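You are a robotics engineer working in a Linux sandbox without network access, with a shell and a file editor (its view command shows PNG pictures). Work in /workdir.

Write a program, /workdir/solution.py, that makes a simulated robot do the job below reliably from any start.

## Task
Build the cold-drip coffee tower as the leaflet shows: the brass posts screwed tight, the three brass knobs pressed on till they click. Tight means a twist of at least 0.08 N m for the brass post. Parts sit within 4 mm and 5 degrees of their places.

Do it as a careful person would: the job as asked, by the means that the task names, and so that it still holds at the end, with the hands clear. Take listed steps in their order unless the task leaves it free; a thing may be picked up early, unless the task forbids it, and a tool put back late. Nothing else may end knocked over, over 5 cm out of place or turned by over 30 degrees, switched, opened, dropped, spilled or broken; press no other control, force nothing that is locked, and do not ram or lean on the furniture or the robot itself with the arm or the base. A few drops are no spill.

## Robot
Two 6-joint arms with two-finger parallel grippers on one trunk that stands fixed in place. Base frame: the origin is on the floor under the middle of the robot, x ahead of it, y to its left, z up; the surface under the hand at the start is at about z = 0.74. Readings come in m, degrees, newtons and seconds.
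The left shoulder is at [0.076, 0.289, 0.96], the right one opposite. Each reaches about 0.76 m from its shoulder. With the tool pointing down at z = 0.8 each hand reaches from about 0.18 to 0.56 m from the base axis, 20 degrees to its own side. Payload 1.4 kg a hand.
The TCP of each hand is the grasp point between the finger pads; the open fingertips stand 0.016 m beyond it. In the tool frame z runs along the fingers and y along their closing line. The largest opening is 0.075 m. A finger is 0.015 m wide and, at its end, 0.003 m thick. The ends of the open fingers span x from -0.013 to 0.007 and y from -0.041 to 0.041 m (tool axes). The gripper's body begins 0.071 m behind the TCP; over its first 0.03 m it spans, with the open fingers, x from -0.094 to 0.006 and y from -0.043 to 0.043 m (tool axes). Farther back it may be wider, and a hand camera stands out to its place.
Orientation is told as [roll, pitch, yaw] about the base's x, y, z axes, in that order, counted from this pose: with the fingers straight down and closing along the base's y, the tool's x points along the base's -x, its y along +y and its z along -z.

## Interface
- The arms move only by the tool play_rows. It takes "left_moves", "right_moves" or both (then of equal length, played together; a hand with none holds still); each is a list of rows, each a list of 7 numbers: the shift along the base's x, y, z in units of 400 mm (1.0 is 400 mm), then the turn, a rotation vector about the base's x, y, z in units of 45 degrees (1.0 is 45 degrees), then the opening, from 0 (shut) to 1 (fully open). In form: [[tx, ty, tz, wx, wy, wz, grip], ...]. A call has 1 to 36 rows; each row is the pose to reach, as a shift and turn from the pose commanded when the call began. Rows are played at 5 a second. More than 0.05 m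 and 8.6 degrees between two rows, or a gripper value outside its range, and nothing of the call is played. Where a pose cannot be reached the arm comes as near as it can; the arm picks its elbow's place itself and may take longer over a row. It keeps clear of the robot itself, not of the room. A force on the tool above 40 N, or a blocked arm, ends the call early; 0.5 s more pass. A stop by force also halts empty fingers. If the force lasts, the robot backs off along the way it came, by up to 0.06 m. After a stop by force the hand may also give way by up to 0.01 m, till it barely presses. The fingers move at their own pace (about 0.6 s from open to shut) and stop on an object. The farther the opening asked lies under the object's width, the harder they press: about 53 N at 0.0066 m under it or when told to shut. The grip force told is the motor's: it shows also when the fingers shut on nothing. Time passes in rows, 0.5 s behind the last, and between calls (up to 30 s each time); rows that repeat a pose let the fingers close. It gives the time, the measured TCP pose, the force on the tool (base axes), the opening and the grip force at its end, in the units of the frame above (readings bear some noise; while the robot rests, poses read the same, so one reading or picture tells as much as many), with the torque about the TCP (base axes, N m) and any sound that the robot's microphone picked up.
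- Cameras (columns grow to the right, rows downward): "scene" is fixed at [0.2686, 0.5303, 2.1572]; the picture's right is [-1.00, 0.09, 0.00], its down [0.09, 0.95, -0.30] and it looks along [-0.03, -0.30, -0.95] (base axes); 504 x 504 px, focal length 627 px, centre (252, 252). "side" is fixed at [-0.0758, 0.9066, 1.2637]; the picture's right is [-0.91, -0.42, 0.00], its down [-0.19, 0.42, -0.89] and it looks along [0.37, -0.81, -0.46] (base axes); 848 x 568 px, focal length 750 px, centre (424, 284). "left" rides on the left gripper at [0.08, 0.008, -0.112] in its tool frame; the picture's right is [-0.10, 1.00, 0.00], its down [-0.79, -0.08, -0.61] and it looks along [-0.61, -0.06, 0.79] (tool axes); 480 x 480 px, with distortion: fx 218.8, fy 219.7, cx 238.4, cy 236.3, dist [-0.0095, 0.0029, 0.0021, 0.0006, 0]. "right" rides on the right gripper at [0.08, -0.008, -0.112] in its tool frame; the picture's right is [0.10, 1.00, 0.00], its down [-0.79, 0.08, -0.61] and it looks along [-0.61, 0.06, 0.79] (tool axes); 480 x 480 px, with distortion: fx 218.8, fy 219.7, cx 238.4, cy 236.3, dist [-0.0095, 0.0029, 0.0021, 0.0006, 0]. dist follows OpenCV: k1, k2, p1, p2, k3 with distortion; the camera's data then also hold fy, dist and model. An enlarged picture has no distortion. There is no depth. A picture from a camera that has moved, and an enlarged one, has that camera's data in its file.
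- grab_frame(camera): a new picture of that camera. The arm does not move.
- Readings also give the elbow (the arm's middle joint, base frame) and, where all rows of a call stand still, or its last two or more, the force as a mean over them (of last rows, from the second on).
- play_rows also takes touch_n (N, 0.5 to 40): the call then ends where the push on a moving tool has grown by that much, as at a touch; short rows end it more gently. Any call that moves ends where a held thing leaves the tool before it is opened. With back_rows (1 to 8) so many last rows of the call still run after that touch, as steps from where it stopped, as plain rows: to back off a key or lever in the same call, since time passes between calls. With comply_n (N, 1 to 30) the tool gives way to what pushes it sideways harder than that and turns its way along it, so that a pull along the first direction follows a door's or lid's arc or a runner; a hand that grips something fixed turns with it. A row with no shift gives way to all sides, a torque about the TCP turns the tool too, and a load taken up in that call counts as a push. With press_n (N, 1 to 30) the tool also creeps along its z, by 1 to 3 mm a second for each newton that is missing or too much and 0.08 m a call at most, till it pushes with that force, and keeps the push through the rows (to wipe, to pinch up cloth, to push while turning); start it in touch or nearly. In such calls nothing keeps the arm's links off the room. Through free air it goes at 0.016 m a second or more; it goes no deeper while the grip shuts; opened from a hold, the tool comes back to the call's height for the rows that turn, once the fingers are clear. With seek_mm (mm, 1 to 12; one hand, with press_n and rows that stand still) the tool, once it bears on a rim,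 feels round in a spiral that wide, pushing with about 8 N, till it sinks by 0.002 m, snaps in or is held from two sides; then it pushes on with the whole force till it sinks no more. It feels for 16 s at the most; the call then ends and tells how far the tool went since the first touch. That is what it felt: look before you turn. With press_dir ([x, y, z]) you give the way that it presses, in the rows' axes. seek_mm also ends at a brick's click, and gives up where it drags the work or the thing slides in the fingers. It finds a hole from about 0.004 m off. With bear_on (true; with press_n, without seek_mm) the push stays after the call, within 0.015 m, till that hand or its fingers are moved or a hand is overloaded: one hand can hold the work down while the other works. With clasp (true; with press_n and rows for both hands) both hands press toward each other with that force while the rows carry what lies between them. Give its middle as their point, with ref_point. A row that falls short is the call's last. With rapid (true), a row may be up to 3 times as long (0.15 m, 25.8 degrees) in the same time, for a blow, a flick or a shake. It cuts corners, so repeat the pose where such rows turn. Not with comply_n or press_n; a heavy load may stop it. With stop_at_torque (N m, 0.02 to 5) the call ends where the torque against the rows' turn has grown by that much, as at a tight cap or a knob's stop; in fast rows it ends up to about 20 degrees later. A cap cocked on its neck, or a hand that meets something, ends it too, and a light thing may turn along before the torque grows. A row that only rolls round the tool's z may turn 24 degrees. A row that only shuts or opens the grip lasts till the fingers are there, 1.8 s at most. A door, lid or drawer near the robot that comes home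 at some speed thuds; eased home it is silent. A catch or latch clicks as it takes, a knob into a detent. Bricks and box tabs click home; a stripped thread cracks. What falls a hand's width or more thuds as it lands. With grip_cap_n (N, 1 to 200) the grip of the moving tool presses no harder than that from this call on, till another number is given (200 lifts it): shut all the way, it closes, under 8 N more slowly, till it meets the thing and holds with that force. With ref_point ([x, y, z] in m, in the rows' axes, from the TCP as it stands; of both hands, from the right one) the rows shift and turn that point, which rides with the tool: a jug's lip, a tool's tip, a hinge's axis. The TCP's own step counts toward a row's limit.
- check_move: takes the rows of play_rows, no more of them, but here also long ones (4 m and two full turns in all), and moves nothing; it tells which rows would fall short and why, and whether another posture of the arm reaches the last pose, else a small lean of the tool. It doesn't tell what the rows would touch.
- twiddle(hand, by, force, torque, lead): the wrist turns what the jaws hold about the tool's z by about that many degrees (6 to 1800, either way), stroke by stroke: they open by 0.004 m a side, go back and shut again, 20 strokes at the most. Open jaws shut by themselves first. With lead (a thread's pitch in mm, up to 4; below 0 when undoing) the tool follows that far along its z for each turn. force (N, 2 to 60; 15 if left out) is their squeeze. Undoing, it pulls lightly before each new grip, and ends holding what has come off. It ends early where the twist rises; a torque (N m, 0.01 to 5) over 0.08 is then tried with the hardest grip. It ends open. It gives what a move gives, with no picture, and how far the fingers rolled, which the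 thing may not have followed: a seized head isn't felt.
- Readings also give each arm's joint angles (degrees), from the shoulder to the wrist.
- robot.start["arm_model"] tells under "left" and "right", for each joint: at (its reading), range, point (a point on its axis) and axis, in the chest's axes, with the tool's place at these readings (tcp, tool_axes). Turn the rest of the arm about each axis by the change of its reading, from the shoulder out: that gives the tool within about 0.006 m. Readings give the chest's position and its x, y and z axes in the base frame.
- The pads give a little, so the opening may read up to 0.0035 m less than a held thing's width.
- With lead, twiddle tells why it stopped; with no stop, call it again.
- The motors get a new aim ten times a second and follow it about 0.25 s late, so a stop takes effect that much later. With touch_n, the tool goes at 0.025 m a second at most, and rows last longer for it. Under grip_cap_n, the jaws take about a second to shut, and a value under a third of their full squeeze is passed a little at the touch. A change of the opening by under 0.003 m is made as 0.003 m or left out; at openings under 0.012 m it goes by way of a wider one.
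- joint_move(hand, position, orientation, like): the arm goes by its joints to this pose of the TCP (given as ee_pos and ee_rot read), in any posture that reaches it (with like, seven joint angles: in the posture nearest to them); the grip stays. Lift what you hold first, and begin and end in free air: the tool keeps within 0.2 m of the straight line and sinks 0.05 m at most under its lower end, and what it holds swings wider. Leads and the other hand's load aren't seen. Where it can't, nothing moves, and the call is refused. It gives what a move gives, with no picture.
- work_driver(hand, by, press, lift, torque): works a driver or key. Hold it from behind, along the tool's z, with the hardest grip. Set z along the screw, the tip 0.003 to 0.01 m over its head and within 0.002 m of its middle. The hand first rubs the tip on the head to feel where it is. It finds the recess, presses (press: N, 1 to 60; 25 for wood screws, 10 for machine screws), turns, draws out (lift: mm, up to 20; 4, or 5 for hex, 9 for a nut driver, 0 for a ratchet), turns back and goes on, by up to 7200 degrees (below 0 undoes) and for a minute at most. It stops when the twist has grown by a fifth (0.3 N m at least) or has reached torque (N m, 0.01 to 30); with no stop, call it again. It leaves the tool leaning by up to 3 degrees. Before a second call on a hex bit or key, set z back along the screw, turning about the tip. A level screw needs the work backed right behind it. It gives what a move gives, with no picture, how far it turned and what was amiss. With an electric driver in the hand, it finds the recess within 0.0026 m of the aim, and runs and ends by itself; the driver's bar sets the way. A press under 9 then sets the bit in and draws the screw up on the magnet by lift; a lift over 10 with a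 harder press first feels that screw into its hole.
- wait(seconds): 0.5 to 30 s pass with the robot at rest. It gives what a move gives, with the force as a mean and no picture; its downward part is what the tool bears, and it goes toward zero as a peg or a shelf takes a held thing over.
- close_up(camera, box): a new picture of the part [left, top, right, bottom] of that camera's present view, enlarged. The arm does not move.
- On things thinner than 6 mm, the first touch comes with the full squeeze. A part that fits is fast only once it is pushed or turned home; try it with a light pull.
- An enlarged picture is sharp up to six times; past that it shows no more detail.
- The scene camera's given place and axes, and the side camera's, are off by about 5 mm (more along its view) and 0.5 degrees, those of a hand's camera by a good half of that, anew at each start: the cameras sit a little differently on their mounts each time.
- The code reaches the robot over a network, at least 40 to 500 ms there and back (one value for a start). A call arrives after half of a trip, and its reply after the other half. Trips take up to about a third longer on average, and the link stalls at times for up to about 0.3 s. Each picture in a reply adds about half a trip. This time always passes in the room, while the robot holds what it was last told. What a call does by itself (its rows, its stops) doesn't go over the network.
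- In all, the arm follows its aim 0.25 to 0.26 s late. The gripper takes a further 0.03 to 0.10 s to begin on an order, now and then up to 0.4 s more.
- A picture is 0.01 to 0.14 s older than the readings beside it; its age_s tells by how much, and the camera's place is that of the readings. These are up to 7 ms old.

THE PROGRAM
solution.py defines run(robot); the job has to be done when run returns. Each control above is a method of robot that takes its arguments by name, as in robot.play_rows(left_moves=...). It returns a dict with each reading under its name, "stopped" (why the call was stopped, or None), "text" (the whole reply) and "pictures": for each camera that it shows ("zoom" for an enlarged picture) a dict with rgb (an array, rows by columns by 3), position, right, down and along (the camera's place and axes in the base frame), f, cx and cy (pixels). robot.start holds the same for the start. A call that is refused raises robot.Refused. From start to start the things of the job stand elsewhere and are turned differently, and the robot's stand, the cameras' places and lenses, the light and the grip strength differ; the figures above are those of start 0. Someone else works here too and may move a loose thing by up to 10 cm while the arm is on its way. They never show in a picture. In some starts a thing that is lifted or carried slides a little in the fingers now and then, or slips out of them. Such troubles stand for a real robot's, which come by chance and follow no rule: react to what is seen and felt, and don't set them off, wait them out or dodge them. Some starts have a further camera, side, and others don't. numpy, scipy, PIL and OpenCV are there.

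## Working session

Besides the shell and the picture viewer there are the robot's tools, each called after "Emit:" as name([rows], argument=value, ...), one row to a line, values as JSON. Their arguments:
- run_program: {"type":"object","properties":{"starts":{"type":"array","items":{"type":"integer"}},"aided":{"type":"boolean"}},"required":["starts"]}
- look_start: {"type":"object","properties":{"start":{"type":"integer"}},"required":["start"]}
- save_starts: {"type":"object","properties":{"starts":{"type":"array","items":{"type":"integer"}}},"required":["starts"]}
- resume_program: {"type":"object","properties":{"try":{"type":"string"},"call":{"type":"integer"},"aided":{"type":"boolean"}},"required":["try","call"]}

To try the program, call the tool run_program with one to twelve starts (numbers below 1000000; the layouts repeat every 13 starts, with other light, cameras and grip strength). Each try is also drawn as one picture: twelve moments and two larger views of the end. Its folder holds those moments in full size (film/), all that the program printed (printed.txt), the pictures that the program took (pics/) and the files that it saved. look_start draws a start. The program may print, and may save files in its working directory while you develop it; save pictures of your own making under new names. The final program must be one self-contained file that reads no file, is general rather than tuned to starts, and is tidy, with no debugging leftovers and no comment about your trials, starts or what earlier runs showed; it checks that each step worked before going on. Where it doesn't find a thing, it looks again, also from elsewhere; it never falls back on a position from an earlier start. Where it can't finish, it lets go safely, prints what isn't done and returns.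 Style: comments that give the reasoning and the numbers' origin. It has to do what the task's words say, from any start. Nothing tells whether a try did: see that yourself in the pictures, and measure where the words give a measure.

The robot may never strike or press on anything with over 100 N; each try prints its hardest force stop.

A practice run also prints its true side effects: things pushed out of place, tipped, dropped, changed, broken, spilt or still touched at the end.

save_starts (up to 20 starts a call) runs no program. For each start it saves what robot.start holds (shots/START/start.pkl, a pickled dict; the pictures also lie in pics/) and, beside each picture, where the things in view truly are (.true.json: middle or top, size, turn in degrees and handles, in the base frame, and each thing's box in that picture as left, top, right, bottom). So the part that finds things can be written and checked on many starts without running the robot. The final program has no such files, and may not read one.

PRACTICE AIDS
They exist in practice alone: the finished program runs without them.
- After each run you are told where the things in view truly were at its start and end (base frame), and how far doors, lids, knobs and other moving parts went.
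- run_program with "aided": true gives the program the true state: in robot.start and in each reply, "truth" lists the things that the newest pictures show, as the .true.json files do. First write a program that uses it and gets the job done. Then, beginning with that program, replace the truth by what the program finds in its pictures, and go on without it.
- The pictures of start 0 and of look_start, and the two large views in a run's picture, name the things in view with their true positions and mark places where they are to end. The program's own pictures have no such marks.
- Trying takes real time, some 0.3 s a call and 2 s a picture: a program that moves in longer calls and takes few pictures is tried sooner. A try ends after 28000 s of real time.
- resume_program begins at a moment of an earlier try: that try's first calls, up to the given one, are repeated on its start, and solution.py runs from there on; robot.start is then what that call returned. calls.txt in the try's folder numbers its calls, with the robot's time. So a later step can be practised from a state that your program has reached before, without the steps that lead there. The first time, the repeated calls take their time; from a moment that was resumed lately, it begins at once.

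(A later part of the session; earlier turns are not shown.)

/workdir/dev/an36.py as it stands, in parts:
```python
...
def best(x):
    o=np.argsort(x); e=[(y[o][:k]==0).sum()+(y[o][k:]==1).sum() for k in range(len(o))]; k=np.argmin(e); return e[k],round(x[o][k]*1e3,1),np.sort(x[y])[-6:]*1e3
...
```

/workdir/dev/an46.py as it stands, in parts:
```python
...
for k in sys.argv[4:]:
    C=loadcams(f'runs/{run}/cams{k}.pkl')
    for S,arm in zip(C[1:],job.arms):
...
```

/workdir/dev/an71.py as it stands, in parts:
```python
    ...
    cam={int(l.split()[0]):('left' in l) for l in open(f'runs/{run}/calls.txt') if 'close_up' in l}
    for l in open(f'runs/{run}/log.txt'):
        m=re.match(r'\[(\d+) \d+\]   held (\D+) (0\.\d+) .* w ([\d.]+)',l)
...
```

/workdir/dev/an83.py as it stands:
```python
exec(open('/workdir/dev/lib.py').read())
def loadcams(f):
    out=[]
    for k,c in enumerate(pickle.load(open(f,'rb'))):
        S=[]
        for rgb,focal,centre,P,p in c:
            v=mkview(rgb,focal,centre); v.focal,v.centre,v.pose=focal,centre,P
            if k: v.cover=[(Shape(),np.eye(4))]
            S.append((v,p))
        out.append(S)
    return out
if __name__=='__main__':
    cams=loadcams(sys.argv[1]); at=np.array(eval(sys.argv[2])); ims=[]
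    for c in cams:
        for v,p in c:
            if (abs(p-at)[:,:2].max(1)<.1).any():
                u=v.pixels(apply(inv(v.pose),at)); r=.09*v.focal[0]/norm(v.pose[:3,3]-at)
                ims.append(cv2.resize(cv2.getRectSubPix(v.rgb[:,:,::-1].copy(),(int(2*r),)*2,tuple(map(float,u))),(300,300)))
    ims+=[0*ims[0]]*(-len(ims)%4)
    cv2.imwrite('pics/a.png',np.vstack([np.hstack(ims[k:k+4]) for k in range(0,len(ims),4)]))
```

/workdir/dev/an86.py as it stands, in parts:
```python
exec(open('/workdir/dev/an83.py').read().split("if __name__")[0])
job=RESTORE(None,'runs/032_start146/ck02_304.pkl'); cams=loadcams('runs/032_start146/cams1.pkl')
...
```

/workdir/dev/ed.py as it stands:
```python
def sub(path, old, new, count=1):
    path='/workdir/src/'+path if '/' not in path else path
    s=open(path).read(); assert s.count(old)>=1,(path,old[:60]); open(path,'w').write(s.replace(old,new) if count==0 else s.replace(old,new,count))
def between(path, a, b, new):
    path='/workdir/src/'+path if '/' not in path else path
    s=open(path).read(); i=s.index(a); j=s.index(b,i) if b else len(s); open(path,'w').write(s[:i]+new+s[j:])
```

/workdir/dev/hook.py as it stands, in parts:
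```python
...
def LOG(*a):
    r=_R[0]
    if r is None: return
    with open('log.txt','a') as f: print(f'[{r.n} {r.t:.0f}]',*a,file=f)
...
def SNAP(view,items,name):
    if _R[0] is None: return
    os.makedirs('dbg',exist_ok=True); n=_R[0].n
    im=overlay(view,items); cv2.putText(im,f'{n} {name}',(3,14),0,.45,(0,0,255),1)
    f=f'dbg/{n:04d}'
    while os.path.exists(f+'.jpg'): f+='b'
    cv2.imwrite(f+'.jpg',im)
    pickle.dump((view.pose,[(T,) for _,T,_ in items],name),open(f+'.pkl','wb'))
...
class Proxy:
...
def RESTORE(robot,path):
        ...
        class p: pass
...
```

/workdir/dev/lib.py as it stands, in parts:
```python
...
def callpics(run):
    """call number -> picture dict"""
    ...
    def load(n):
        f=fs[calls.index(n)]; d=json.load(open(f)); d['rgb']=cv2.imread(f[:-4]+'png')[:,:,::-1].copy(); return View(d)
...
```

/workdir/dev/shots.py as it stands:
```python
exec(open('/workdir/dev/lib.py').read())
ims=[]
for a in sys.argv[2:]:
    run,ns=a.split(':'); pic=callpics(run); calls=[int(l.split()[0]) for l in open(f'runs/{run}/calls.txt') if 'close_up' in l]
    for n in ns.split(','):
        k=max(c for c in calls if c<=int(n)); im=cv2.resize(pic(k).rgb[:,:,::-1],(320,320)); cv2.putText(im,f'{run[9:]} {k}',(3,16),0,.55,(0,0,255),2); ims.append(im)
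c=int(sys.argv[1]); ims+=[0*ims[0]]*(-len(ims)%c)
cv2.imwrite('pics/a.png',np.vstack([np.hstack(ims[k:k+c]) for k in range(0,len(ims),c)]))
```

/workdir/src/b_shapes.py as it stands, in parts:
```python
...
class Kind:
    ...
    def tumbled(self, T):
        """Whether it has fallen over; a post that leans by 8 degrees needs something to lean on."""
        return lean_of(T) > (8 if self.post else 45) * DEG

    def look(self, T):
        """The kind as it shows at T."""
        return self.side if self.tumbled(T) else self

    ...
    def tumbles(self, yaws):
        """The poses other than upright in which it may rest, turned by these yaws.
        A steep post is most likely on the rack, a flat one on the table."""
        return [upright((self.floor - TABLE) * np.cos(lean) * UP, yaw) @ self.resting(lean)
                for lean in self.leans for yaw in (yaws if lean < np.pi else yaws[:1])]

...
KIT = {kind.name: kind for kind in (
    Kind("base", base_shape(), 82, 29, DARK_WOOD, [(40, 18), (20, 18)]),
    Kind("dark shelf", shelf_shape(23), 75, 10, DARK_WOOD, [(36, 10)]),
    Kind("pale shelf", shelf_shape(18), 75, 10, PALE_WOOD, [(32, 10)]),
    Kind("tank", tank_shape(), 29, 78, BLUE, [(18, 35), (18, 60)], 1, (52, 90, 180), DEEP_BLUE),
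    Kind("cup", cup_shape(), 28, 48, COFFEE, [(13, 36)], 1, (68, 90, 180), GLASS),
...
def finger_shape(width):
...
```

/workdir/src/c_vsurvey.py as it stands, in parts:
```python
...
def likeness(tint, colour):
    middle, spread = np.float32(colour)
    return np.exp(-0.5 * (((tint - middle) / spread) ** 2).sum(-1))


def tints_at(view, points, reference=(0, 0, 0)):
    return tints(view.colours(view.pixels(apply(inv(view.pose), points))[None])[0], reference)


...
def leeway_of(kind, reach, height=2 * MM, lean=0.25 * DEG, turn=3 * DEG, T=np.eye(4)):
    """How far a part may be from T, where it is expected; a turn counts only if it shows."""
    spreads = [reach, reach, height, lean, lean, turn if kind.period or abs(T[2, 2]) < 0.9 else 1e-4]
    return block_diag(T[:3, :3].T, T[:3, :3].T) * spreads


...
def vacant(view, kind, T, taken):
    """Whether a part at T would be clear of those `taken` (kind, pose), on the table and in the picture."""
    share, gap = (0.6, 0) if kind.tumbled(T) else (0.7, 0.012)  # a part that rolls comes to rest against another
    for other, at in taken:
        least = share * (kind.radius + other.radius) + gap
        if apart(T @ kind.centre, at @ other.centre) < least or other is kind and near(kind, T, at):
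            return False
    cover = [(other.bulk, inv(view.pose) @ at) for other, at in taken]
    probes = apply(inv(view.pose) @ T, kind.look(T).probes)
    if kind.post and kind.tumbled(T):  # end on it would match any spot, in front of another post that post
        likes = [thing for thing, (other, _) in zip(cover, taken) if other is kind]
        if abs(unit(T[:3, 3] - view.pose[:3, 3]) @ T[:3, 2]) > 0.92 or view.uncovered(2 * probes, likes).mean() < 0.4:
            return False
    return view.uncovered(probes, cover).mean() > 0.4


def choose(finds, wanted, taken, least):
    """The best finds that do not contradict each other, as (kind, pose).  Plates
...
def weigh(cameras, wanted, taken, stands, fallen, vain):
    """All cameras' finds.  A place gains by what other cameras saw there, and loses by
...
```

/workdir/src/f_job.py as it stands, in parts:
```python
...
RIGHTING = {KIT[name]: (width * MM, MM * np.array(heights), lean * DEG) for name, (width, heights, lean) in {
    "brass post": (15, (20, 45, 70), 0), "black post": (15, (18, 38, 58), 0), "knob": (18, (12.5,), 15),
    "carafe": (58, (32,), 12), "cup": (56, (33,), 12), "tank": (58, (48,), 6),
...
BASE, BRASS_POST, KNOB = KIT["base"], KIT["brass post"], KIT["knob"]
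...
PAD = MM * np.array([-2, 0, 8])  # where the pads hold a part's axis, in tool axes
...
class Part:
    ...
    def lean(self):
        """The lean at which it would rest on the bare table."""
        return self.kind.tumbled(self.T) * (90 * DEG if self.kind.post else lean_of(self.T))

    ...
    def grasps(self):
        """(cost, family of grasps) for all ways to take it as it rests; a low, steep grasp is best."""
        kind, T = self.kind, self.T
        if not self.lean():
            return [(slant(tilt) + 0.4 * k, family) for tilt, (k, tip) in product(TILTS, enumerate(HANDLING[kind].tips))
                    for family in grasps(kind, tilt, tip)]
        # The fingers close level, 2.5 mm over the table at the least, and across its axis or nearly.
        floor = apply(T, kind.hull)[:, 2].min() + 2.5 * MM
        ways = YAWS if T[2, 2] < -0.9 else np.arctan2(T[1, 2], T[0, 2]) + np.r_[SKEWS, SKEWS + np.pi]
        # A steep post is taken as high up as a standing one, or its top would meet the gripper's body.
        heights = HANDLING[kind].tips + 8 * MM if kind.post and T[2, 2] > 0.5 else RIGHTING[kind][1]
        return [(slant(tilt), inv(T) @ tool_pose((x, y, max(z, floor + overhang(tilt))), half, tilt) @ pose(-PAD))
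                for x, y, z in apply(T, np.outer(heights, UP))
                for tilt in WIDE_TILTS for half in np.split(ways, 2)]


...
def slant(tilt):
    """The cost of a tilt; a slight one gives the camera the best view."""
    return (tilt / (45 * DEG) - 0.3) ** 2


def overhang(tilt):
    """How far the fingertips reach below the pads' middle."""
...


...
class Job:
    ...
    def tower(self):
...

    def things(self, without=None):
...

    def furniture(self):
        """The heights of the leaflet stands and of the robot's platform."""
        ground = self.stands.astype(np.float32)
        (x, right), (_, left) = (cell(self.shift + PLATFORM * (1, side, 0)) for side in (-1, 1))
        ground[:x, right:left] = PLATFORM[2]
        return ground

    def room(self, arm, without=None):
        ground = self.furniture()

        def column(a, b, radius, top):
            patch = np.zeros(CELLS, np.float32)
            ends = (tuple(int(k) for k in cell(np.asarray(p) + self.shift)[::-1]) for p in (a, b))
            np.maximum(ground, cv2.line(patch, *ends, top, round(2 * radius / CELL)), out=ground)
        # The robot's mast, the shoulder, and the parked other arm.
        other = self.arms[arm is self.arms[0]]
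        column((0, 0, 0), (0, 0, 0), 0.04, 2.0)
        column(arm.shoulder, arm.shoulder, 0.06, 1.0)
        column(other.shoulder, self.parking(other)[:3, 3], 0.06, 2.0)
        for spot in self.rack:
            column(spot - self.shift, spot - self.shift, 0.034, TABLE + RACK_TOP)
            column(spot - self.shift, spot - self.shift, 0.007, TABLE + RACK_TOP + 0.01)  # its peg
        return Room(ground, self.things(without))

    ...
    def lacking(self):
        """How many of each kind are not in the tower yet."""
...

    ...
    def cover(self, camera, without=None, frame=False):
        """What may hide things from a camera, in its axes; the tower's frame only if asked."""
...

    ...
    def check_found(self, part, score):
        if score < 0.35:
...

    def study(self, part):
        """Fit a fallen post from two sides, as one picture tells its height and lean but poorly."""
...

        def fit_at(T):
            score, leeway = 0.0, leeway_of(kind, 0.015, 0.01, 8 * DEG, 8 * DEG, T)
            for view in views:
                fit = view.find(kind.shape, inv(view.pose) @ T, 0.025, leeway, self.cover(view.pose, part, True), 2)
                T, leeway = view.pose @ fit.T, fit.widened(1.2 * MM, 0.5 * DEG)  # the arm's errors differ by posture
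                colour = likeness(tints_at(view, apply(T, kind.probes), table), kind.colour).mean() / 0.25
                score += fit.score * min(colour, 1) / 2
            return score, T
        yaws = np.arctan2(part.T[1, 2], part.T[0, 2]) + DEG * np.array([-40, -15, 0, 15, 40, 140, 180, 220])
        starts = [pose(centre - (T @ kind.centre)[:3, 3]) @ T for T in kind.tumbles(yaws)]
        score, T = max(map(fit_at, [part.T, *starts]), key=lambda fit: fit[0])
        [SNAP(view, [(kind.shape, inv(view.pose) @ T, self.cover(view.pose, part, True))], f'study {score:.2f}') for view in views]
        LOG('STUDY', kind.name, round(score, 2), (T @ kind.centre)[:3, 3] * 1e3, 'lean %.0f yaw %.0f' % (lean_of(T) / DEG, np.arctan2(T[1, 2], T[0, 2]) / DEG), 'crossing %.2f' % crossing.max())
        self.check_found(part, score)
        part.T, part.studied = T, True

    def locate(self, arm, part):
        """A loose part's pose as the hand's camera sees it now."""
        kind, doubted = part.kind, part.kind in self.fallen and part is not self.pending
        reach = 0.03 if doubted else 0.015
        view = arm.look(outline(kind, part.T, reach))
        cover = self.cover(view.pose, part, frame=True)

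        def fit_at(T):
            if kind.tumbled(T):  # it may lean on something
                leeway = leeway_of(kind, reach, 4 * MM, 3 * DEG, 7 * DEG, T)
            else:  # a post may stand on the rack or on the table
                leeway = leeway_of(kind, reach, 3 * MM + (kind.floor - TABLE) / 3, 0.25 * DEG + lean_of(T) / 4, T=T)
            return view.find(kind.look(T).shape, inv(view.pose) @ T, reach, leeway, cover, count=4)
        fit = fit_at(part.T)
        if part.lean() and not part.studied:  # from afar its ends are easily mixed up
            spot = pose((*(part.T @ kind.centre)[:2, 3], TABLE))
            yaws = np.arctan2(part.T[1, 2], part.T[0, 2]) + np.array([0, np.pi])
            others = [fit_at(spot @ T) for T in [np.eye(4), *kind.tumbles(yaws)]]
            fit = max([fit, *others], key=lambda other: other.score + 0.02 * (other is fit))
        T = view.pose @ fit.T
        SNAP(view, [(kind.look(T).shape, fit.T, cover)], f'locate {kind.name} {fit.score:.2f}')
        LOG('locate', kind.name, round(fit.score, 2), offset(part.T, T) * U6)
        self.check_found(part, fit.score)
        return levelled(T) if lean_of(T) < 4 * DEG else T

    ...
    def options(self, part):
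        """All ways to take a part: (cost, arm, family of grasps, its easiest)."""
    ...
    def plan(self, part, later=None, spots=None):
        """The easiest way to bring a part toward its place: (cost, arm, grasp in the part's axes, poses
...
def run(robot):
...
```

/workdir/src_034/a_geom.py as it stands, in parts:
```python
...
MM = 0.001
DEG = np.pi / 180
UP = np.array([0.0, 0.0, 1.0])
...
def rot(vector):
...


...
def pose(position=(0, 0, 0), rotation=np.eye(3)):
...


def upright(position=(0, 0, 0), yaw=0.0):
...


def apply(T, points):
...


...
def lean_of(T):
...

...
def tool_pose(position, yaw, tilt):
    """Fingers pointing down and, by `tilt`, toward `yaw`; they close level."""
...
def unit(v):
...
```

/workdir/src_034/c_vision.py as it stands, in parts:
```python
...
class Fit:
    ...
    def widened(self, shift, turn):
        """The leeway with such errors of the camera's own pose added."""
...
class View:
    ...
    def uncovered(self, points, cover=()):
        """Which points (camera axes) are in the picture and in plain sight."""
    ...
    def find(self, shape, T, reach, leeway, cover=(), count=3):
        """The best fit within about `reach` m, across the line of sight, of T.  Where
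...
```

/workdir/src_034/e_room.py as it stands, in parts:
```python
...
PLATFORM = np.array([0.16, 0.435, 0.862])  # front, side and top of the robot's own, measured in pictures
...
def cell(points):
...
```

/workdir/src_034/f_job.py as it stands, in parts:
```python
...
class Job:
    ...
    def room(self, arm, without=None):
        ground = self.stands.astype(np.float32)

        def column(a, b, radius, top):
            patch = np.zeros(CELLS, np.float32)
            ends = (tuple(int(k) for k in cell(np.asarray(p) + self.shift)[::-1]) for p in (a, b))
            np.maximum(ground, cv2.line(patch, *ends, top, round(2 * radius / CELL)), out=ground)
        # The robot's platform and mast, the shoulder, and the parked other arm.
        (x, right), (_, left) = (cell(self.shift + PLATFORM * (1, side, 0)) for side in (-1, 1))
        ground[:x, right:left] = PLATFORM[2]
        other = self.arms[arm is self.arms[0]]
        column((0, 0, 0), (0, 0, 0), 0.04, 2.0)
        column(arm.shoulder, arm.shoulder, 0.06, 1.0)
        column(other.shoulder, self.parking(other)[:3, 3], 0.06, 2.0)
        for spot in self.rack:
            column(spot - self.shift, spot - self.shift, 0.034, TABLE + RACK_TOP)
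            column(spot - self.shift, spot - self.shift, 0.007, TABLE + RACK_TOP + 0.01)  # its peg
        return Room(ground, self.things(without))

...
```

```bash
cd /workdir; python3 - <<'E'
exec(open('dev/ed.py').read())
sub('f_job.py','''    def furniture(self):
        """The heights of the leaflet stands and of the robot's platform."""
        ground = self.stands.astype(np.float32)
        (x, right), (_, left) = (cell(self.shift + PLATFORM * (1, side, 0)) for side in (-1, 1))
        ground[:x, right:left] = PLATFORM[2]
        return ground

    def room(self, arm, without=None):
        ground = self.furniture()

''','''    def room(self, arm, without=None):
        ground = self.stands.astype(np.float32)

''')
sub('f_job.py','''        # The robot's mast, the shoulder, and the parked other arm.
''','''        # The robot's platform and mast, the shoulder, and the parked other arm.
        (x, right), (_, left) = (cell(self.shift + PLATFORM * (1, side, 0)) for side in (-1, 1))
        ground[:x, right:left] = PLATFORM[2]
''')
sub('c_vsurvey.py','''    if kind.post and kind.tumbled(T):  # end on it would match any spot, in front of another post that post
        likes = [thing for thing, (other, _) in zip(cover, taken) if other is kind]
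        if abs(unit(T[:3, 3] - view.pose[:3, 3]) @ T[:3, 2]) > 0.92 or view.uncovered(2 * probes, likes).mean() < 0.4:
            return False
''','''    if kind.post and kind.tumbled(T):
        # A fallen post would match any spot if seen end on, the platform's edge, and another post behind it.
        end_on = abs(unit(T[:3, 3] - view.pose[:3, 3]) @ T[:3, 2]) > 0.92
        likes = [thing for thing, (other, _) in zip(cover, taken) if other is kind]
        if end_on or (T @ kind.centre)[0, 3] < PLATFORM[0] + 0.015 or view.uncovered(2 * probes, likes).mean() < 0.4:
            return False
''')
between('f_job.py','''        def fit_at(T):
            score, leeway = 0.0, leeway_of(kind, 0.015''','''    def locate(self, arm, part):''','''        def fit_at(T):
            merits, leeway = [], leeway_of(kind, 0.015, 0.01, 8 * DEG, 8 * DEG, T)
            for view in views:
                fit = view.find(kind.shape, inv(view.pose) @ T, 0.025, leeway, self.cover(view.pose, part, True), 2)
                T, leeway = view.pose @ fit.T, fit.widened(1.2 * MM, 0.5 * DEG)  # the arm's errors differ by posture
                colour = likeness(tints_at(view, apply(T, kind.probes), table), kind.look(T).colour).mean() / 0.25
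                merits.append(fit.score * min(colour, 1))
            return min(merits) * any(vacant(view, kind, T, self.things(part)) for view in views), T
        T = part.T
        for turns in ((-40, -15, 0, 15, 40, 140, 180, 220), (0, 180)):
            # It is turned about the middle of its thick part, which is what a picture shows best.
            middle, yaws = 0.4 * kind.height * UP, np.arctan2(T[1, 2], T[0, 2]) + DEG * np.array(turns)
            starts = [pose(apply(T, middle) - apply(other, middle)) @ other for other in kind.tumbles(yaws)]
            score, T = max(map(fit_at, [T, *starts]), key=lambda fit: fit[0])
        [SNAP(view, [(kind.shape, inv(view.pose) @ T, self.cover(view.pose, part, True))], f'study {score:.2f}') for view in views]
        LOG('STUDY', kind.name, round(score, 2), (T @ kind.centre)[:3, 3] * 1e3, 'lean %.0f yaw %.0f' % (lean_of(T) / DEG, np.arctan2(T[1, 2], T[0, 2]) / DEG), 'crossing %.2f' % crossing.max())
        self.check_found(part, score)
        part.T, part.studied = T, True

''')
sub('f_job.py','''"brass post": (15, (20, 45, 70), 0), "black post": (15, (18, 38, 58), 0)''','''"brass post": (15, (12, 29, 46, 63, 80), 0), "black post": (15, (11, 28, 45, 62), 0)''')
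E
sed -n '/def study/,/def locate/p' src/f_job.py | head -50; cat dev/hook.py | sed -n 1,80p
```

```text
    def study(self, part):
        """Fit a fallen post from two sides, as one picture tells its height and lean but poorly."""
        kind, centre = part.kind, (part.T @ part.kind.centre)[:3, 3]
        if part.studied or not (kind.post and part.lean()):
            return
        arm = min(self.arms, key=lambda arm: norm(arm.shoulder - centre))
        tools = np.reshape(list(self.vantages(arm, part, 0.5)), (-1, 4, 4))
        self.check_found(part, len(tools))
        rays = unit((tools @ arm.mount)[:, :3, 3] - centre)
        crossing = np.minimum(abs(cross(rays[:, None], rays) @ part.T[:3, 2]), 0.7)  # 45 degrees are enough
        views = []
        for k in divmod(crossing.argmax(), len(tools)):
            self.travel(arm, tools[k], opening_for(part.width()))
            views.append(arm.look(centre + 0.09 * np.vstack([BALL, -BALL])))
        table = table_tint(views, *centre[:2])

        def fit_at(T):
            merits, leeway = [], leeway_of(kind, 0.015, 0.01, 8 * DEG, 8 * DEG, T)
            for view in views:
                fit = view.find(kind.shape, inv(view.pose) @ T, 0.025, leeway, self.cover(view.pose, part, True), 2)
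                T, leeway = view.pose @ fit.T, fit.widened(1.2 * MM, 0.5 * DEG)  # the arm's errors differ by posture
                colour = likeness(tints_at(view, apply(T, kind.probes), table), kind.look(T).colour).mean() / 0.25
                merits.append(fit.score * min(colour, 1))
            return min(merits) * any(vacant(view, kind, T, self.things(part)) for view in views), T
        T = part.T
        for turns in ((-40, -15, 0, 15, 40, 140, 180, 220), (0, 180)):
            # It is turned about the middle of its thick part, which is what a picture shows best.
            middle, yaws = 0.4 * kind.height * UP, np.arctan2(T[1, 2], T[0, 2]) + DEG * np.array(turns)
            starts = [pose(apply(T, middle) - apply(other, middle)) @ other for other in kind.tumbles(yaws)]
            score, T = max(map(fit_at, [T, *starts]), key=lambda fit: fit[0])
        [SNAP(view, [(kind.shape, inv(view.pose) @ T, self.cover(view.pose, part, True))], f'study {score:.2f}') for view in views]
        LOG('STUDY', kind.name, round(score, 2), (T @ kind.centre)[:3, 3] * 1e3, 'lean %.0f yaw %.0f' % (lean_of(T) / DEG, np.arctan2(T[1, 2], T[0, 2]) / DEG), 'crossing %.2f' % crossing.max())
        self.check_found(part, score)
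        part.T, part.studied = T, True

    def locate(self, arm, part):


# ---- development hooks (not part of the final program)
import pickle, time, os, functools, traceback, sys
np.set_printoptions(precision=2,suppress=True,linewidth=220,legacy='1.25')
U6=np.array([1e3]*3+[1/DEG]*3)
SHAPES={k:v.shape for k,v in KIT.items()}
_N=[0]; _R=[None]
def LOG(*a):
    r=_R[0]
    if r is None: return
    with open('log.txt','a') as f: print(f'[{r.n} {r.t:.0f}]',*a,file=f)
def STATUS(arm,tag=''):
    r=arm.reply; LOG(tag,'F',np.array(r.get(arm.side+'_mean force',r[arm.side+'_wrist_force'])),'M',arm.moment,'w %.1f g %.0f'%(arm.width*1e3,r[arm.side+'_grip_force']))
def overlay(view,items,k=1):
    im=cv2.resize(view.rgb[:,:,::-1],None,fx=k,fy=k,interpolation=cv2.INTER_CUBIC) if k!=1 else view.rgb[:,:,::-1].copy()
    for (shape,T,cover),col in zip(items,[(0,255,0),(255,0,255),(255,255,0),(0,0,255)]*9):
        P,W,u,n=view.edges(shape,T,cover)
        for p in u: cv2.circle(im,tuple(np.rint(((p+.5)*k-.5)*4).astype(int).tolist()),2,col,-1,cv2.LINE_AA,2)
    return im
def SNAP(view,items,name):
    if _R[0] is None: return
    os.makedirs('dbg',exist_ok=True); n=_R[0].n
    im=overlay(view,items); cv2.putText(im,f'{n} {name}',(3,14),0,.45,(0,0,255),1)
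    f=f'dbg/{n:04d}'
    while os.path.exists(f+'.jpg'): f+='b'
    cv2.imwrite(f+'.jpg',im)
    pickle.dump((view.pose,[(T,) for _,T,_ in items],name),open(f+'.pkl','wb'))
def DUMP(job,name,x): pickle.dump(x,open(name+'.pkl','wb'))
class Proxy:
    def __init__(s,robot,n=0): s.r=robot; s.n=n; s.start=robot.start; s.Refused=robot.Refused; s.t=robot.start['time']; _R[0]=s
    def __getattr__(s,k):
        f=getattr(s.r,k)
        def g(**kw):
            s.n+=1; r=f(**kw); s.t=r.get('time',s.t)
            if r.get('stopped'): LOG('!! STOPPED',r['stopped'][:90])
            if r.get('heard'): LOG('!! HEARD',r['heard'])
            if 'out of reach' in r.get('text',''): LOG('!! SHORT',r['text'][r['text'].index('out of reach'):][44:150].split(chr(10))[0])
            if k in('play_rows','joint_move'):
                with open('rec.pkl','ab') as o: pickle.dump((s.n,k,kw,{a:b for a,b in r.items() if a not in('pictures','text')}),o)
            return r
        return g
_take=Arm.take
def _take2(self,reply):
    cmd=getattr(self,'_cmd',None); self._cmd=None; self.reply=reply; _take(self,reply)
    if _R[0] is not None and cmd is not None:
        with open('joints.pkl','ab') as o: pickle.dump((_R[0].n,self.side,cmd,self.q.copy(),self.play.copy()),o)
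Arm.take=_take2
_send=Arm.send
def _send2(self,commands,*a,**k):
    self._cmd=np.array(commands)[-1]; return _send(self,commands,*a,**k)
Arm.send=_send2
def _enc(x):
    if isinstance(x,Kind): return ('KIND',x.name)
    if isinstance(x,Part): return ('PART',x.kind.name,x.T,{k:v for k,v in x.__dict__.items() if k not in('kind','T')})
    if isinstance(x,(list,tuple)): return type(x)(map(_enc,x))
    return x
def _dec(x):
    if isinstance(x,tuple) and x and isinstance(x[0],str) and x[0]=='KIND': return KIT[x[1]]
    if isinstance(x,tuple) and x and isinstance(x[0],str) and x[0]=='PART':
        p=Part(KIT[x[1]],x[2]); p.__dict__.update(x[3]); return p
    if isinstance(x,(list,tuple)): return type(x)(map(_dec,x))
    return x
def CHECKPOINT(job,name):
    if _R[0] is None: return
    st={k:_enc(v) for k,v in job.__dict__.items() if k in('base','built','loose','rack','shift','area','surveys')}; st['fallen']=[k.name for k in job.fallen]; st['stands']=job.stands.astype(np.float16)
    arms=[{k:v for k,v in a.__dict__.items() if k not in('robot','reply','lens')} for a in job.arms]
    if not os.path.exists('first.pkl'): pickle.dump(job.robot.start,open('first.pkl','wb'))
    pickle.dump((job.robot.n,st,arms),open(f'ck{name}_{job.robot.n}.pkl','wb')); LOG('==== checkpoint',name)
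def RESTORE(robot,path):
    n,st,arms=pickle.load(open(path,'rb')); first=pickle.load(open(os.path.dirname(path)+'/first.pkl','rb'))
    if robot is None:
        class p: pass
    else: p=Proxy(robot,n)
    p.start=first; job=Job(p)
    job.__dict__.update({k:_dec(v) for k,v in st.items()}); job.stands=job.stands.astype(float).round(3); job.fallen={KIT[k] for k in job.fallen}
    for a,d in zip(job.arms,arms): a.__dict__.update(d)
    return job
```

```bash
cd /workdir; python3 - <<'E'
exec(open('dev/ed.py').read())
sub('f_job.py','''        return [(slant(tilt), inv(T) @ tool_pose((x, y, max(z, floor + overhang(tilt))), half, tilt) @ pose(-PAD))
                for x, y, z in apply(T, np.outer(heights, UP))
                for tilt in WIDE_TILTS for half in np.split(ways, 2)]
''','''        return [(slant(tilt) + (lever / 0.035) ** 2,
                 inv(T) @ tool_pose((x, y, max(z, floor + overhang(tilt))), half, tilt) @ pose(-PAD))
                for (x, y, z), lever in zip(apply(T, np.outer(heights, UP)), heights - heights.mean())
                for tilt in WIDE_TILTS for half in np.split(ways, 2)]
''')
E
./mk.sh dev/m_post.py; cat dev/lib.py; ls runs/034_start62/pics | sed -n 200,206p; sed -n 900,908p runs/034_start62/calls.txt
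```

```text
attr? fit any 1131
import glob as _g
for _f in sorted(_g.glob('/workdir/src/[a-z]_*.py'))+['/workdir/dev/hook.py']: exec(compile(open(_f).read(),_f,'exec'))
NAMES={'tower base':'base','glass carafe':'carafe','grounds cup':'cup','drip screen':'screen','blue water tank':'tank','tank lid':'lid','brass knob':'knob'}
def tpose(t):
    n=NAMES.get(t['name'],t['name']); T=upright((*t['centre'][:2],t['foot_top_z'][0]),(t['yaw']+90)*DEG)
    if n=='base' or 'shelf' in n: T=T@pose((-.015,0,0))
    return n,T
def mkview(rgb,focal,centre):
    return View(dict(rgb=rgb,f=focal[0],fy=focal[1],cx=centre[0]+.5,cy=centre[1]+.5,right=[1,0,0],down=[0,1,0],along=[0,0,1],position=[0,0,0]))
def fit_dims(make,par,items,rounds=4,spans=(1.2,.8,.5),free=None):
    """items: [view,T,leeway,prior]; par in mm"""
    names=free or list(par)
    for rd in range(rounds):
        A=np.eye(len(names))/2.**2; g=np.zeros(len(names)); S=make(**par); qs=[]
        for it in items:
            v,T,lee,prior=it[:4]
            f=v.refine(S,T,lee,spans=spans,prior=prior); it[1]=T=f.T; qs.append(f.score)
            P,W,u,n=v.edges(S,T); eye=inv(T)[:3,3]; P0=S.edges(eye)[0]
            idx=np.linalg.norm(P[:,None]-P0[None],axis=2).argmin(1)
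            sc=v.focal[0]*MM/apply(T,P)[:,2]; sp=np.maximum(spans[0]*sc,1.5); r,st=v.nearest_edges(u,n,sp)
            w=W*st**2/(4*((.15*sc)**2+.16))/(1+(2*r/sp)**2)**2
            Jp=np.stack([((v.pixels(apply(T@nudge(e*1e-5),P))-u)*n).sum(1)/1e-5 for e in np.eye(6)],1); cols=[]
            for k in names:
                P1=make(**dict(par,**{k:par[k]+1e-4})).edges(eye)[0]
                cols.append(((v.pixels(apply(T,P1[idx]))-u)*n).sum(1)/1e-4 if len(P1)==len(P0) else 0*r)
            Js=np.stack(cols,1); Pi=np.diag(1/np.array(lee)**2)
            Hi=np.linalg.inv(Jp.T@(Jp*w[:,None])+Pi); C=Js.T@(Jp*w[:,None])
            A+=Js.T@(Js*w[:,None])-C@Hi@C.T; g+=Js.T@(w*r)-C@Hi@(Jp.T@(w*r)-Pi@offset(prior,T))
        for k,x in zip(names,np.linalg.solve(A,g)): par[k]+=float(x)
    print({k:round(par[k],2) for k in names},'q',round(np.mean(qs),3),'sd',np.sqrt(np.diag(np.linalg.inv(A))))
    return par
import json
def loadpic(p):
    d=json.load(open(p+'.json')); d['rgb']=cv2.imread(p+'.png')[:,:,::-1].copy(); return d
def truth(n):
    out={}
    for m in (n%13,n%13+13):
        for f in _g.glob(f'/workdir/shots/{m}/pics/*.true.json'):
            t=json.load(open(f)); t=t if isinstance(t,list) else t['things']
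            for x in t:
                k,T=tpose(x)
                if k in SHAPES: out[(k,*np.round(T[:2,3],2))]=(k,T)
    res=[]
    for k,T in out.values():
        if not any(k==k2 and apart(T,T2)<.01 for k2,T2 in res): res.append((k,T))
    return res
def tiles(n):
    d=_g.glob(f'/workdir/runs/01[23]_start{n}')[0]
    return View(loadpic(d+'/pics/003_scene')),[View(loadpic(f[:-4])) for f in sorted(_g.glob(d+'/pics/0*_zoom.png'))[:8]]
def callpics(run):
    """call number -> picture dict"""
    import json
    calls=[int(l.split()[0]) for l in open(f'/workdir/runs/{run}/calls.txt') if 'close_up' in l]
    fs=sorted(_g.glob(f'/workdir/runs/{run}/pics/*_zoom.json'),key=lambda f:int(os.path.basename(f).split('_')[0]))
    assert len(calls)==len(fs),(len(calls),len(fs))
    def load(n):
        f=fs[calls.index(n)]; d=json.load(open(f)); d['rgb']=cv2.imread(f[:-4]+'png')[:,:,::-1].copy(); return View(d)
    return load
1060_zoom.png
1061_zoom.json
1061_zoom.png
1062_zoom.json
1062_zoom.png
1063_zoom.json
1063_zoom.png
900 1200.2 s play_rows
901 1230.2 s close_up
902 1238.5 s play_rows
903 1239.7 s wait
904 1239.7 s close_up
905 1247.3 s play_rows
906 1248.5 s wait
907 1248.6 s close_up
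908 1260.6 s play_rows
```

```bash
cd /workdir; cat > dev/an87.py <<'E'
exec(open('/workdir/dev/lib.py').read())
import re
def one(run):
    log=open(f'runs/{run}/log.txt').read().splitlines(); load=callpics(run); out=[]
    calls=[int(l.split()[0]) for l in open(f'runs/{run}/calls.txt') if 'close_up' in l]
    cks=sorted((int(f[:-4].split('_')[-1]),f) for f in _g.glob(f'runs/{run}/ck*.pkl'))
    for l in log:
        if 'STUDY' not in l: continue
        n=int(l[1:].split()[0]); ck=[f for k,f in cks if k<n][-1]; job=RESTORE(None,ck)
        old=np.array(re.findall(r'-?[\d.]+',l.split('[')[2].split(']')[0]),float)*MM
        parts=[p for p in job.loose if p.kind.name in l and p.lean()]
        if not parts: continue
        part=min(parts,key=lambda p:norm((p.T@p.kind.centre)[:3,3]-old)); c0=(part.T@part.kind.centre)[:3,3]
        arm=min(job.arms,key=lambda a:norm(a.shoulder-c0)); i=calls.index(n); views=[]
        for m,suffix in zip(calls[i-1:i+1],('','b')):
            v=load(m); v.pose=pickle.load(open(f'runs/{run}/dbg/{n:04d}{suffix}.pkl','rb'))[0]; v.cover=[(finger_shape(.03),inv(arm.mount))]; views.append(v)
        arm.look=lambda p:views.pop(0); job.travel=lambda *a:None; job.vantages=lambda *a:[np.eye(4)]*2
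        sc=[]; job.check_found=lambda p,s:sc.append(s); t0=time.time(); job.study(part); T=part.T
        print(run[-2:],n,part.kind.name[:3],'was',re.sub(r' +',' ',re.sub(r'(\d\d)\.\d+',r'\1',l.split('post')[1].split('cross')[0])),'now %.2f'%sc[-1],((T@part.kind.centre)[:3,3]*1e3).round().astype(int),'lean %.0f yaw %.0f'%(lean_of(T)/DEG,np.arctan2(T[1,2],T[0,2])/DEG),'%.0fs'%(time.time()-t0),flush=True)
for s in sys.argv[1:]: one('034_start'+s)
E
export OMP_NUM_THREADS=1 OPENBLAS_NUM_THREADS=1; (python3 dev/an87.py 52 53 54 55 56 > /tmp/a1 2>&1 & python3 dev/an87.py 58 59 61 62 64 > /tmp/a2 2>&1; wait); cat /tmp/a1 /tmp/a2
```

```text
52 427 bra was  0.72 [292 261 746] lean 90 yaw 76  now 0.72 [292 261 746] lean 90 yaw 76 7s
52 714 bla was  0.24 [ 331 -134 765] lean 95 yaw 57  now 0.05 [ 337 -160  792] lean 50 yaw -90 8s
52 803 bla was  0.51 [ 157 -159 796] lean 90 yaw -89  now 0.04 [ 180 -126  801] lean 87 yaw 61 7s
52 891 bla was  0.18 [527 509 811 ] lean 74 yaw -72  now 0.08 [490 485 775] lean 49 yaw -107 5s
53 639 bla was  0.23 [332 77 790] lean 52 yaw 174  now 0.15 [346  96 780] lean 72 yaw 79 7s
53 728 bla was  0.54 [ 159 -122 802] lean 93 yaw -91  now 0.00 [ 157 -133  793] lean 14 yaw 38 6s
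53 817 bla was  0.17 [367 -23 803] lean 19 yaw 31  now 0.09 [336  16 790] lean 32 yaw 119 6s
53 900 bla was  0.22 [360 54 786] lean 16 yaw -112  now 0.11 [357  40 785] lean 91 yaw -102 7s
54 274 bra was  0.31 [324 104 763] lean 83 yaw 67  now 0.29 [325  92 745] lean 86 yaw -108 7s
54 457 bra was  0.54 [331 106 760] lean 79 yaw 71  now 0.62 [330 103 758] lean 79 yaw 71 7s
54 575 bra was  0.39 [401 38 748] lean 96 yaw -148  now 0.72 [422  49 747] lean 90 yaw 27 8s
54 670 bra was  0.75 [423 50 746] lean 90 yaw 27  now 0.19 [410  33 761] lean 32 yaw 23 8s
54 758 bra was  0.22 [400 93 772] lean 92 yaw -150  now 0.09 [401  64 812] lean 15 yaw -59 7s
54 843 bra was  0.69 [423 50 746] lean 90 yaw 27  now 0.66 [423  50 746] lean 90 yaw 27 8s
54 910 bra was  0.71 [454 230 745] lean 90 yaw 36  now 0.69 [454 230 745] lean 90 yaw 36 7s
54 1009 bra was  0.73 [457 236 745] lean 90 yaw 44  now 0.70 [457 237 745] lean 90 yaw 44 7s
54 1389 bla was  0.48 [357 172 759 ] lean 90 yaw -50  now 0.68 [358 173 759] lean 90 yaw -50 6s
56 403 bra was  0.73 [386 159 802] lean 41 yaw 151  now 0.72 [387 159 802] lean 41 yaw 151 6s
56 502 bra was  0.7 [375 182 759 ] lean 90 yaw 138  now 0.69 [375 183 760] lean 90 yaw 138 6s
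56 794 bla was  0.21 [152 95 757] lean 90 yaw -70  now 0.38 [176  75 770] lean 66 yaw 48 6s
56 882 bla was  0.48 [455 267 746] lean 90 yaw 61  now 0.72 [456 268 747] lean 90 yaw 61 6s
56 917 bla was  0.29 [ 374 -104 810] lean 49 yaw -144  now 0.10 [335 -99 820] lean 81 yaw -138 6s
56 997 bla was  0.17 [514 461 760] lean 16 yaw 129  now 0.12 [513 461 771] lean 10 yaw 97 4s
56 1081 bla was  0.18 [363 -42 794] lean 19 yaw -150  now 0.05 [368  -8 804] lean 68 yaw -56 7s
58 376 bra was  0.68 [560 106 745] lean 90 yaw 64  now 0.14 [549  87 774] lean 25 yaw 74 8s
58 462 bra was  0.72 [315 225. 810] lean 24 yaw -91  now 0.68 [316 225 811] lean 24 yaw -91 6s
58 522 bra was  0.54 [551 87 745 ] lean 90 yaw -116  now 0.65 [561 107 746] lean 90 yaw 64 8s
58 633 bra was  0.17 [527 85 735] lean 95 yaw 58  now 0.18 [507  60 736] lean 96 yaw -93 8s
58 721 bra was  0.68 [500 71 746] lean 90 yaw 67  now 0.68 [501  72 746] lean 90 yaw 67 8s
58 1002 bla was  0.21 [306 -87 787] lean 31 yaw 109  now 0.16 [322 -68 780] lean 73 yaw 78 7s
58 1081 bla was  0.43 [269 136 791] lean 2 yaw -28  now 0.05 [253 154 763] lean 71 yaw -75 6s
59 317 bra was  0.06 [375 96 817] lean 52 yaw -20  now 0.05 [375  96 817] lean 36 yaw -12 7s
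59 496 bra was  0.71 [ 519 -204 746] lean 90 yaw 59  now 0.68 [ 520 -204  746] lean 90 yaw 59 8s
59 775 bla was  0.28 [263 17 790] lean 47 yaw 109  now 0.07 [295 -35 799] lean 85 yaw -79 7s
59 863 bla was  0.81 [289 149 796 ] lean 0 yaw -152  now 0.09 [291 135 773] lean 48 yaw -84 5s
61 389 bra was  0.68 [480 110 750] lean 90 yaw -129  now 0.16 [492 120 761] lean 48 yaw 61 7s
61 505 bra was  0.73 [480 110 746] lean 90 yaw -129  now 0.71 [481 110 746] lean 90 yaw -129 7s
61 613 bra was  0.73 [486 112 746] lean 90 yaw -129  now 0.72 [486 112 746] lean 90 yaw -129 8s
62 390 bra was  0.53 [509 217 750] lean 97 yaw -81  now 0.51 [510 217 751] lean 99 yaw -81 7s
62 472 bra was  0.25 [496 256 792 ] lean 33 yaw 115  now 0.17 [475 267 756] lean 94 yaw -4 8s
62 559 bra was  0.56 [509 216 750] lean 98 yaw -81  now 0.45 [509 217 751] lean 99 yaw -81 8s
62 645 bra was  0.62 [507 236 756] lean 80 yaw 98  now 0.60 [508 236 756] lean 80 yaw 98 7s
62 746 bra was  0.61 [509 217 751] lean 99 yaw -91  now 0.65 [509 218 752] lean 100 yaw -91 7s
62 827 bra was  0.53 [509 218 750] lean 96 yaw -91  now 0.43 [509 218 751] lean 99 yaw -91 7s
62 907 bra was  0.47 [488 142 794] lean 8 yaw -36  now 0.21 [504 201 756] lean 94 yaw 81 7s
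62 1028 bra was  0.71 [656 299 819] lean 7 yaw 115  now 0.74 [657 299 819] lean 7 yaw 115 7s
62 1148 bra was  0.71 [509 219 751] lean 100 yaw -91  now 0.71 [510 220 752] lean 101 yaw -91 7s
62 1232 bra was  0.72 [509 217 751] lean 100 yaw -91  now 0.72 [509 218 752] lean 101 yaw -91 6s
62 1311 bra was  0.74 [508 217 751] lean 101 yaw -91  now 0.75 [509 218 752] lean 101 yaw -91 7s
62 1397 bra was  0.63 [509 239 756] lean 80 yaw 89  now 0.62 [509 240 756] lean 80 yaw 89 7s
64 379 bra was  0.69 [367 156 812] lean 19 yaw 56  now 0.66 [368 156 812] lean 19 yaw 56 7s
64 448 bra was  0.64 [419 120 744] lean 90 yaw 65  now 0.62 [419 121 745] lean 90 yaw 65 6s
```

```bash
cd /workdir; python3 - <<'E'
exec(open('/workdir/dev/lib.py').read())
for f in ('cks8_901','cks9_1022'):
    job=RESTORE(None,f'runs/034_start62/{f}.pkl'); print(f,[(k.name,(T[:3,3]*1e3).round()) for k,T in job.tower()],[(p.kind.name,(p.T[:3,3]*1e3).round(),round(lean_of(p.T)/DEG)) for p in job.loose if p.kind.name=='brass post'])
E
grep -n "^\[9[0-4]" runs/034_start62/log.txt | grep -v "travel\|found" | cut -c1-150 | head -30; python3 dev/shots.py 4 034_start62:904,907,911,1025,1028,1031,1397,1401
```

```text
cks8_901 [('base', array([492.,  84., 740.])), ('brass post', array([542.,  50., 758.])), ('brass post', array([497., 144., 758.]))] [('brass post', array([509., 218., 763.]), 72)]
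cks9_1022 [('base', array([492.,  84., 740.])), ('brass post', array([542.,  50., 758.])), ('brass post', array([497., 144., 758.]))] [('brass post', array([680., 289., 754.]), 12)]
353:[901 1200]   TRUTH brass post [511.12 210.5  753.  ] tilt 100 [0.734, 0.773]
354:[901 1200] ==== checkpoint s8
357:[907 1248] STUDY brass post 0.47 [488.44 142.83 794.26] lean 8 yaw -36 crossing 0.70
358:[907 1248] PICK brass post left cost 1.68 tilt 18 [482.41 147.18 738.76] lean 8 
359:[907 1248]   share 0.47540983606557374
361:[911 1266] locate brass post 0.58 [ 2.72 -8.13 -4.4  -5.94  0.3  -0.36]
362:[918 1273]   gripped F [ 3.2 -0.7  0.3] M [-0.05  0.06  0.03] w 14.1 g 52
363:[919 1275]   lifted F [ -4.3   2.  -10.9] M [ 0.22  0.36 -0.01] w 14.1 g 51
364:[921 1276] !! SLID 0.57 0.72 [-0.41  0.03  3.34  0.01  0.37  0.  ]
365:[921 1276]   held brass post 0.72 [ 0.  0.  0. -0. -0. -0.] w 14.1
367:[922 1281] !! ASTRAY [ 0.27 -1.59 -2.19 -2.88 -0.64 -0.15]
368:[925 1283]   held brass post 0.7 [-0.98 -0.16 -1.   -0.15  0.97  0.  ] w 14.1
369:[926 1283]   again 0.08 0.12 [-23.1  -13.76  -1.07  -0.05   0.01  13.91]
370:[926 1283]   tower 0.12 [ -8.99 -20.95  -1.02  -0.05   0.01  14.27]
371:[926 1283] !! SETBACK TowerLost('the tower is not where it was')
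372:[930 1290]   held brass post 0.67 [-1.06 -0.13 -1.19 -0.1   1.04 -0.  ] w 14.1
373:[930 1290] SET DOWN brass post [560. 250. 740.] 0.13096307998716675 tilt 18
375:[931 1294] !! ASTRAY [ 0.24 -2.08 -0.53 -3.57  0.47  0.46]
376:[934 1296]   held brass post 0.63 [-0.86 -0.1  -2.2  -0.06  0.83 -0.  ] w 14.1
377:[941 1304]   set [-0.49  8.16 20.41 -0.05  0.12  1.1 ] F [ 0.9  3.9 10.9] M [-0.7  -0.2  -0.05] w 14.1 g 51
```

View /workdir/pics/a.png

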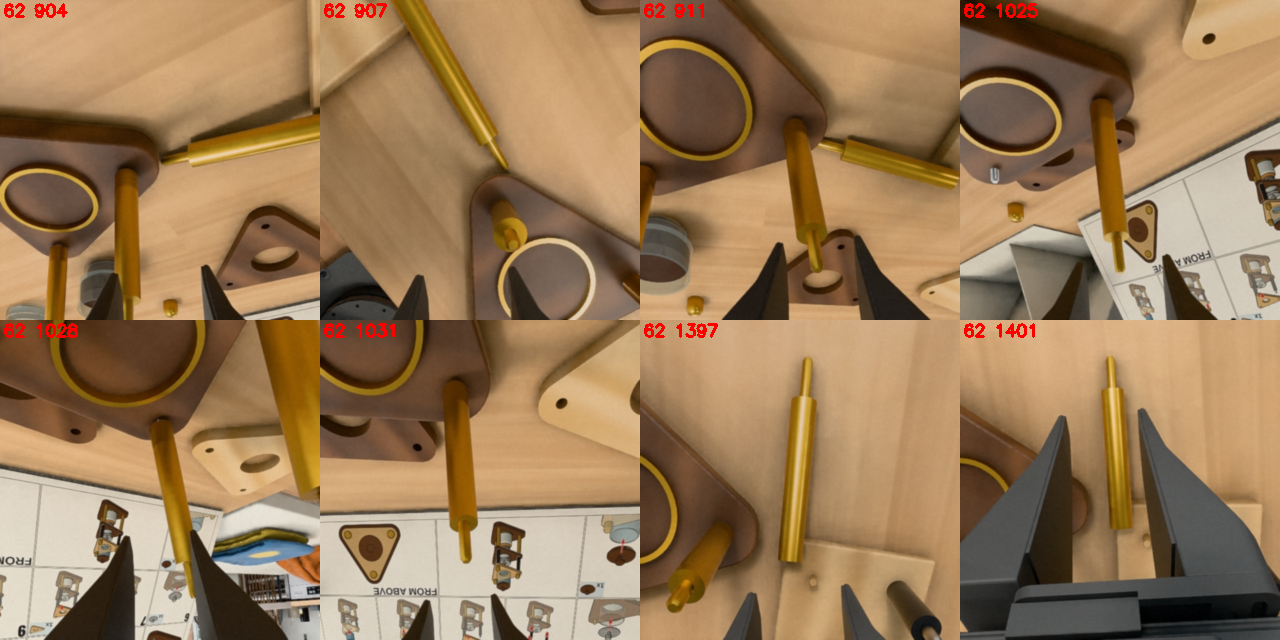

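```bash
cd /workdir; python3 - <<'E'
exec(open('dev/ed.py').read())
between('f_job.py','''        T = part.T
        for turns in''','''        [SNAP(view, [(kind.shape, inv(view.pose) @ T, self.cover(view.pose, part, True))], f'study''','''        # It is turned about the middle of its thick part, which is what a picture shows best.
        middle, yaw = pose(0.4 * kind.height * UP), np.arctan2(part.T[1, 2], part.T[0, 2])
        starts = [pose((part.T @ middle - T @ middle)[:3, 3]) @ T
                  for T in kind.tumbles(yaw + DEG * np.array([-40, -15, 0, 15, 40, 140, 180, 220]))]
        for _ in range(2):
            score, T = max(map(fit_at, [part.T, *starts]), key=lambda fit: fit[0])
            starts = [T, T @ middle @ pose(rotation=rot((np.pi, 0, 0))) @ inv(middle)]  # and then end for end
''')
E
cat > dev/an88.py <<'E'
exec(open('/workdir/dev/an83.py').read().split("if __name__")[0])
import re
for a in sys.argv[1:]:
    s,k,name=a.split(':'); run='runs/034_start'+s; ck=_g.glob(f'{run}/cks{k}_*.pkl')[0]; n=ck[:-4].split('_')[-1]
    job=RESTORE(None,ck); cams=loadcams(f'{run}/cams{k}.pkl'); kind=KIT[name+' post']; t0=time.time()
    wanted=job.lacking(); taken=job.tower(); finds=weigh(cams,wanted,taken,job.stands,{kind},[]); got=choose(finds,wanted,taken,.22)
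    tr=[re.sub(r' +',' ',re.sub(r'(\d\d)\.\d+',r'\1',l.split('post')[1].split('[0.')[0])) for l in open(run+'/log.txt') if l.startswith(f'[{n} ') and 'TRUTH' in l and name in l]
    print(a,'truth',tr,'| n',len(got),'of',sum(wanted.values()),[(((T@kk.centre)[:3,3]*1e3).round().astype(int).tolist(),round(lean_of(T)/DEG),[round(t[0],2) for t in finds if t[1] is T][0]) for kk,T in got if kk is kind],'%.0fs'%(time.time()-t0),flush=True)
E
export OMP_NUM_THREADS=1 OPENBLAS_NUM_THREADS=1; (timeout 560 python3 dev/an88.py 56:5:black 59:5:black 52:4:black 58:2:brass > /tmp/a1 2>&1 & (python3 dev/an87.py 62 | tail -4;  timeout 420 python3 dev/an88.py 61:2:brass 56:7:black 64:2:brass ) > /tmp/a2 2>&1; wait); cat /tmp/a1 /tmp/a2
```

```text
56:5:black truth [' [454 256 748. ] tilt 90 ', ' [303 41 748. ] tilt 90 '] | n 13 of 13 [([386, 213, 799], 0, 0.96), ([457, 270, 747], 90, 0.96), ([311, 56, 745], 91, 0.96)] 153s
59:5:black truth [' [299 -13 748. ] tilt 90 '] | n 13 of 13 [([297, 154, 799], 0, 1.31), ([324, 121, 799], 0, 1.29), ([308, -6, 758], 71, 1.02)] 146s
52:4:black truth [' [180 357 755. ] tilt 106 '] | n 13 of 13 [([184, 253, 799], 0, 0.6), ([176, 335, 762], 72, 0.5), ([182, 201, 799], 0, 0.47)] 158s
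62 1148 bra was  0.71 [509 219 751] lean 100 yaw -91  now 0.71 [510 220 752] lean 101 yaw -91 7s
62 1232 bra was  0.72 [509 217 751] lean 100 yaw -91  now 0.72 [509 218 752] lean 101 yaw -91 7s
62 1311 bra was  0.74 [508 217 751] lean 101 yaw -91  now 0.75 [509 218 752] lean 101 yaw -91 7s
62 1397 bra was  0.63 [509 239 756] lean 80 yaw 89  now 0.75 [509 218 752] lean 101 yaw -91 7s
61:2:brass truth [' [485. 109 747. ] tilt 90 '] | n 15 of 15 [([483, 114, 745], 90, 1.1), ([430, 265, 810], 0, 0.65)] 138s
56:7:black truth [' [537 37 785. ] tilt 0 ', ' [303 41 748. ] tilt 90 '] | n 13 of 13 [([385, 214, 799], 0, 0.99), ([310, 54, 745], 91, 0.96), ([535, 44, 799], 0, 0.79)] 142s
```

```bash
cd /workdir; python3 - <<'E'
exec(open('/workdir/dev/lib.py').read())
for f in ('cks8_901','cks10_1141'):
    job=RESTORE(None,f'runs/034_start62/{f}.pkl'); kind=BRASS_POST
    part=min((p for p in job.loose if p.kind is kind),key=lambda p:norm(p.T[:2,3]-(.51,.22)))
    R=upright(yaw=-91*DEG)@pose(rotation=rot((0,101*DEG,0))); part.T=pose((.509,.218,.752))@R@inv(kind.centre)
    t0=time.time(); o=job.options(part); good=[x for x in o if x[0]<np.inf]; print(f,len(o),len(good),min(x[0] for x in o),time.time()-t0)
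    t0=time.time(); c,arm,g,poses=job.plan(part); print(c,arm and arm.side,None if poses is None else lean_of(poses[0])/DEG,time.time()-t0)
    print(apply(part.T,kind.hull)[:,2].min(), [np.round(r*1e3) for r in job.rack])
E
```

```text
cks8_901 560 65 0.6951530059012825 2.075681209564209
inf None None 6.2137792110443115
0.7382443078009125 [array([450., 393., 754.]), array([440., 289., 754.]), array([445., 341., 754.]), array([505., 388., 754.]), array([500., 336., 754.]), array([490., 286., 754.])]
cks10_1141 560 65 0.6951530059012825 1.8502063751220703
inf None None 5.249002933502197
0.7382443078009125 [array([450., 393., 754.]), array([440., 289., 754.]), array([445., 341., 754.]), array([505., 388., 754.]), array([500., 336., 754.]), array([490., 286., 754.])]
```

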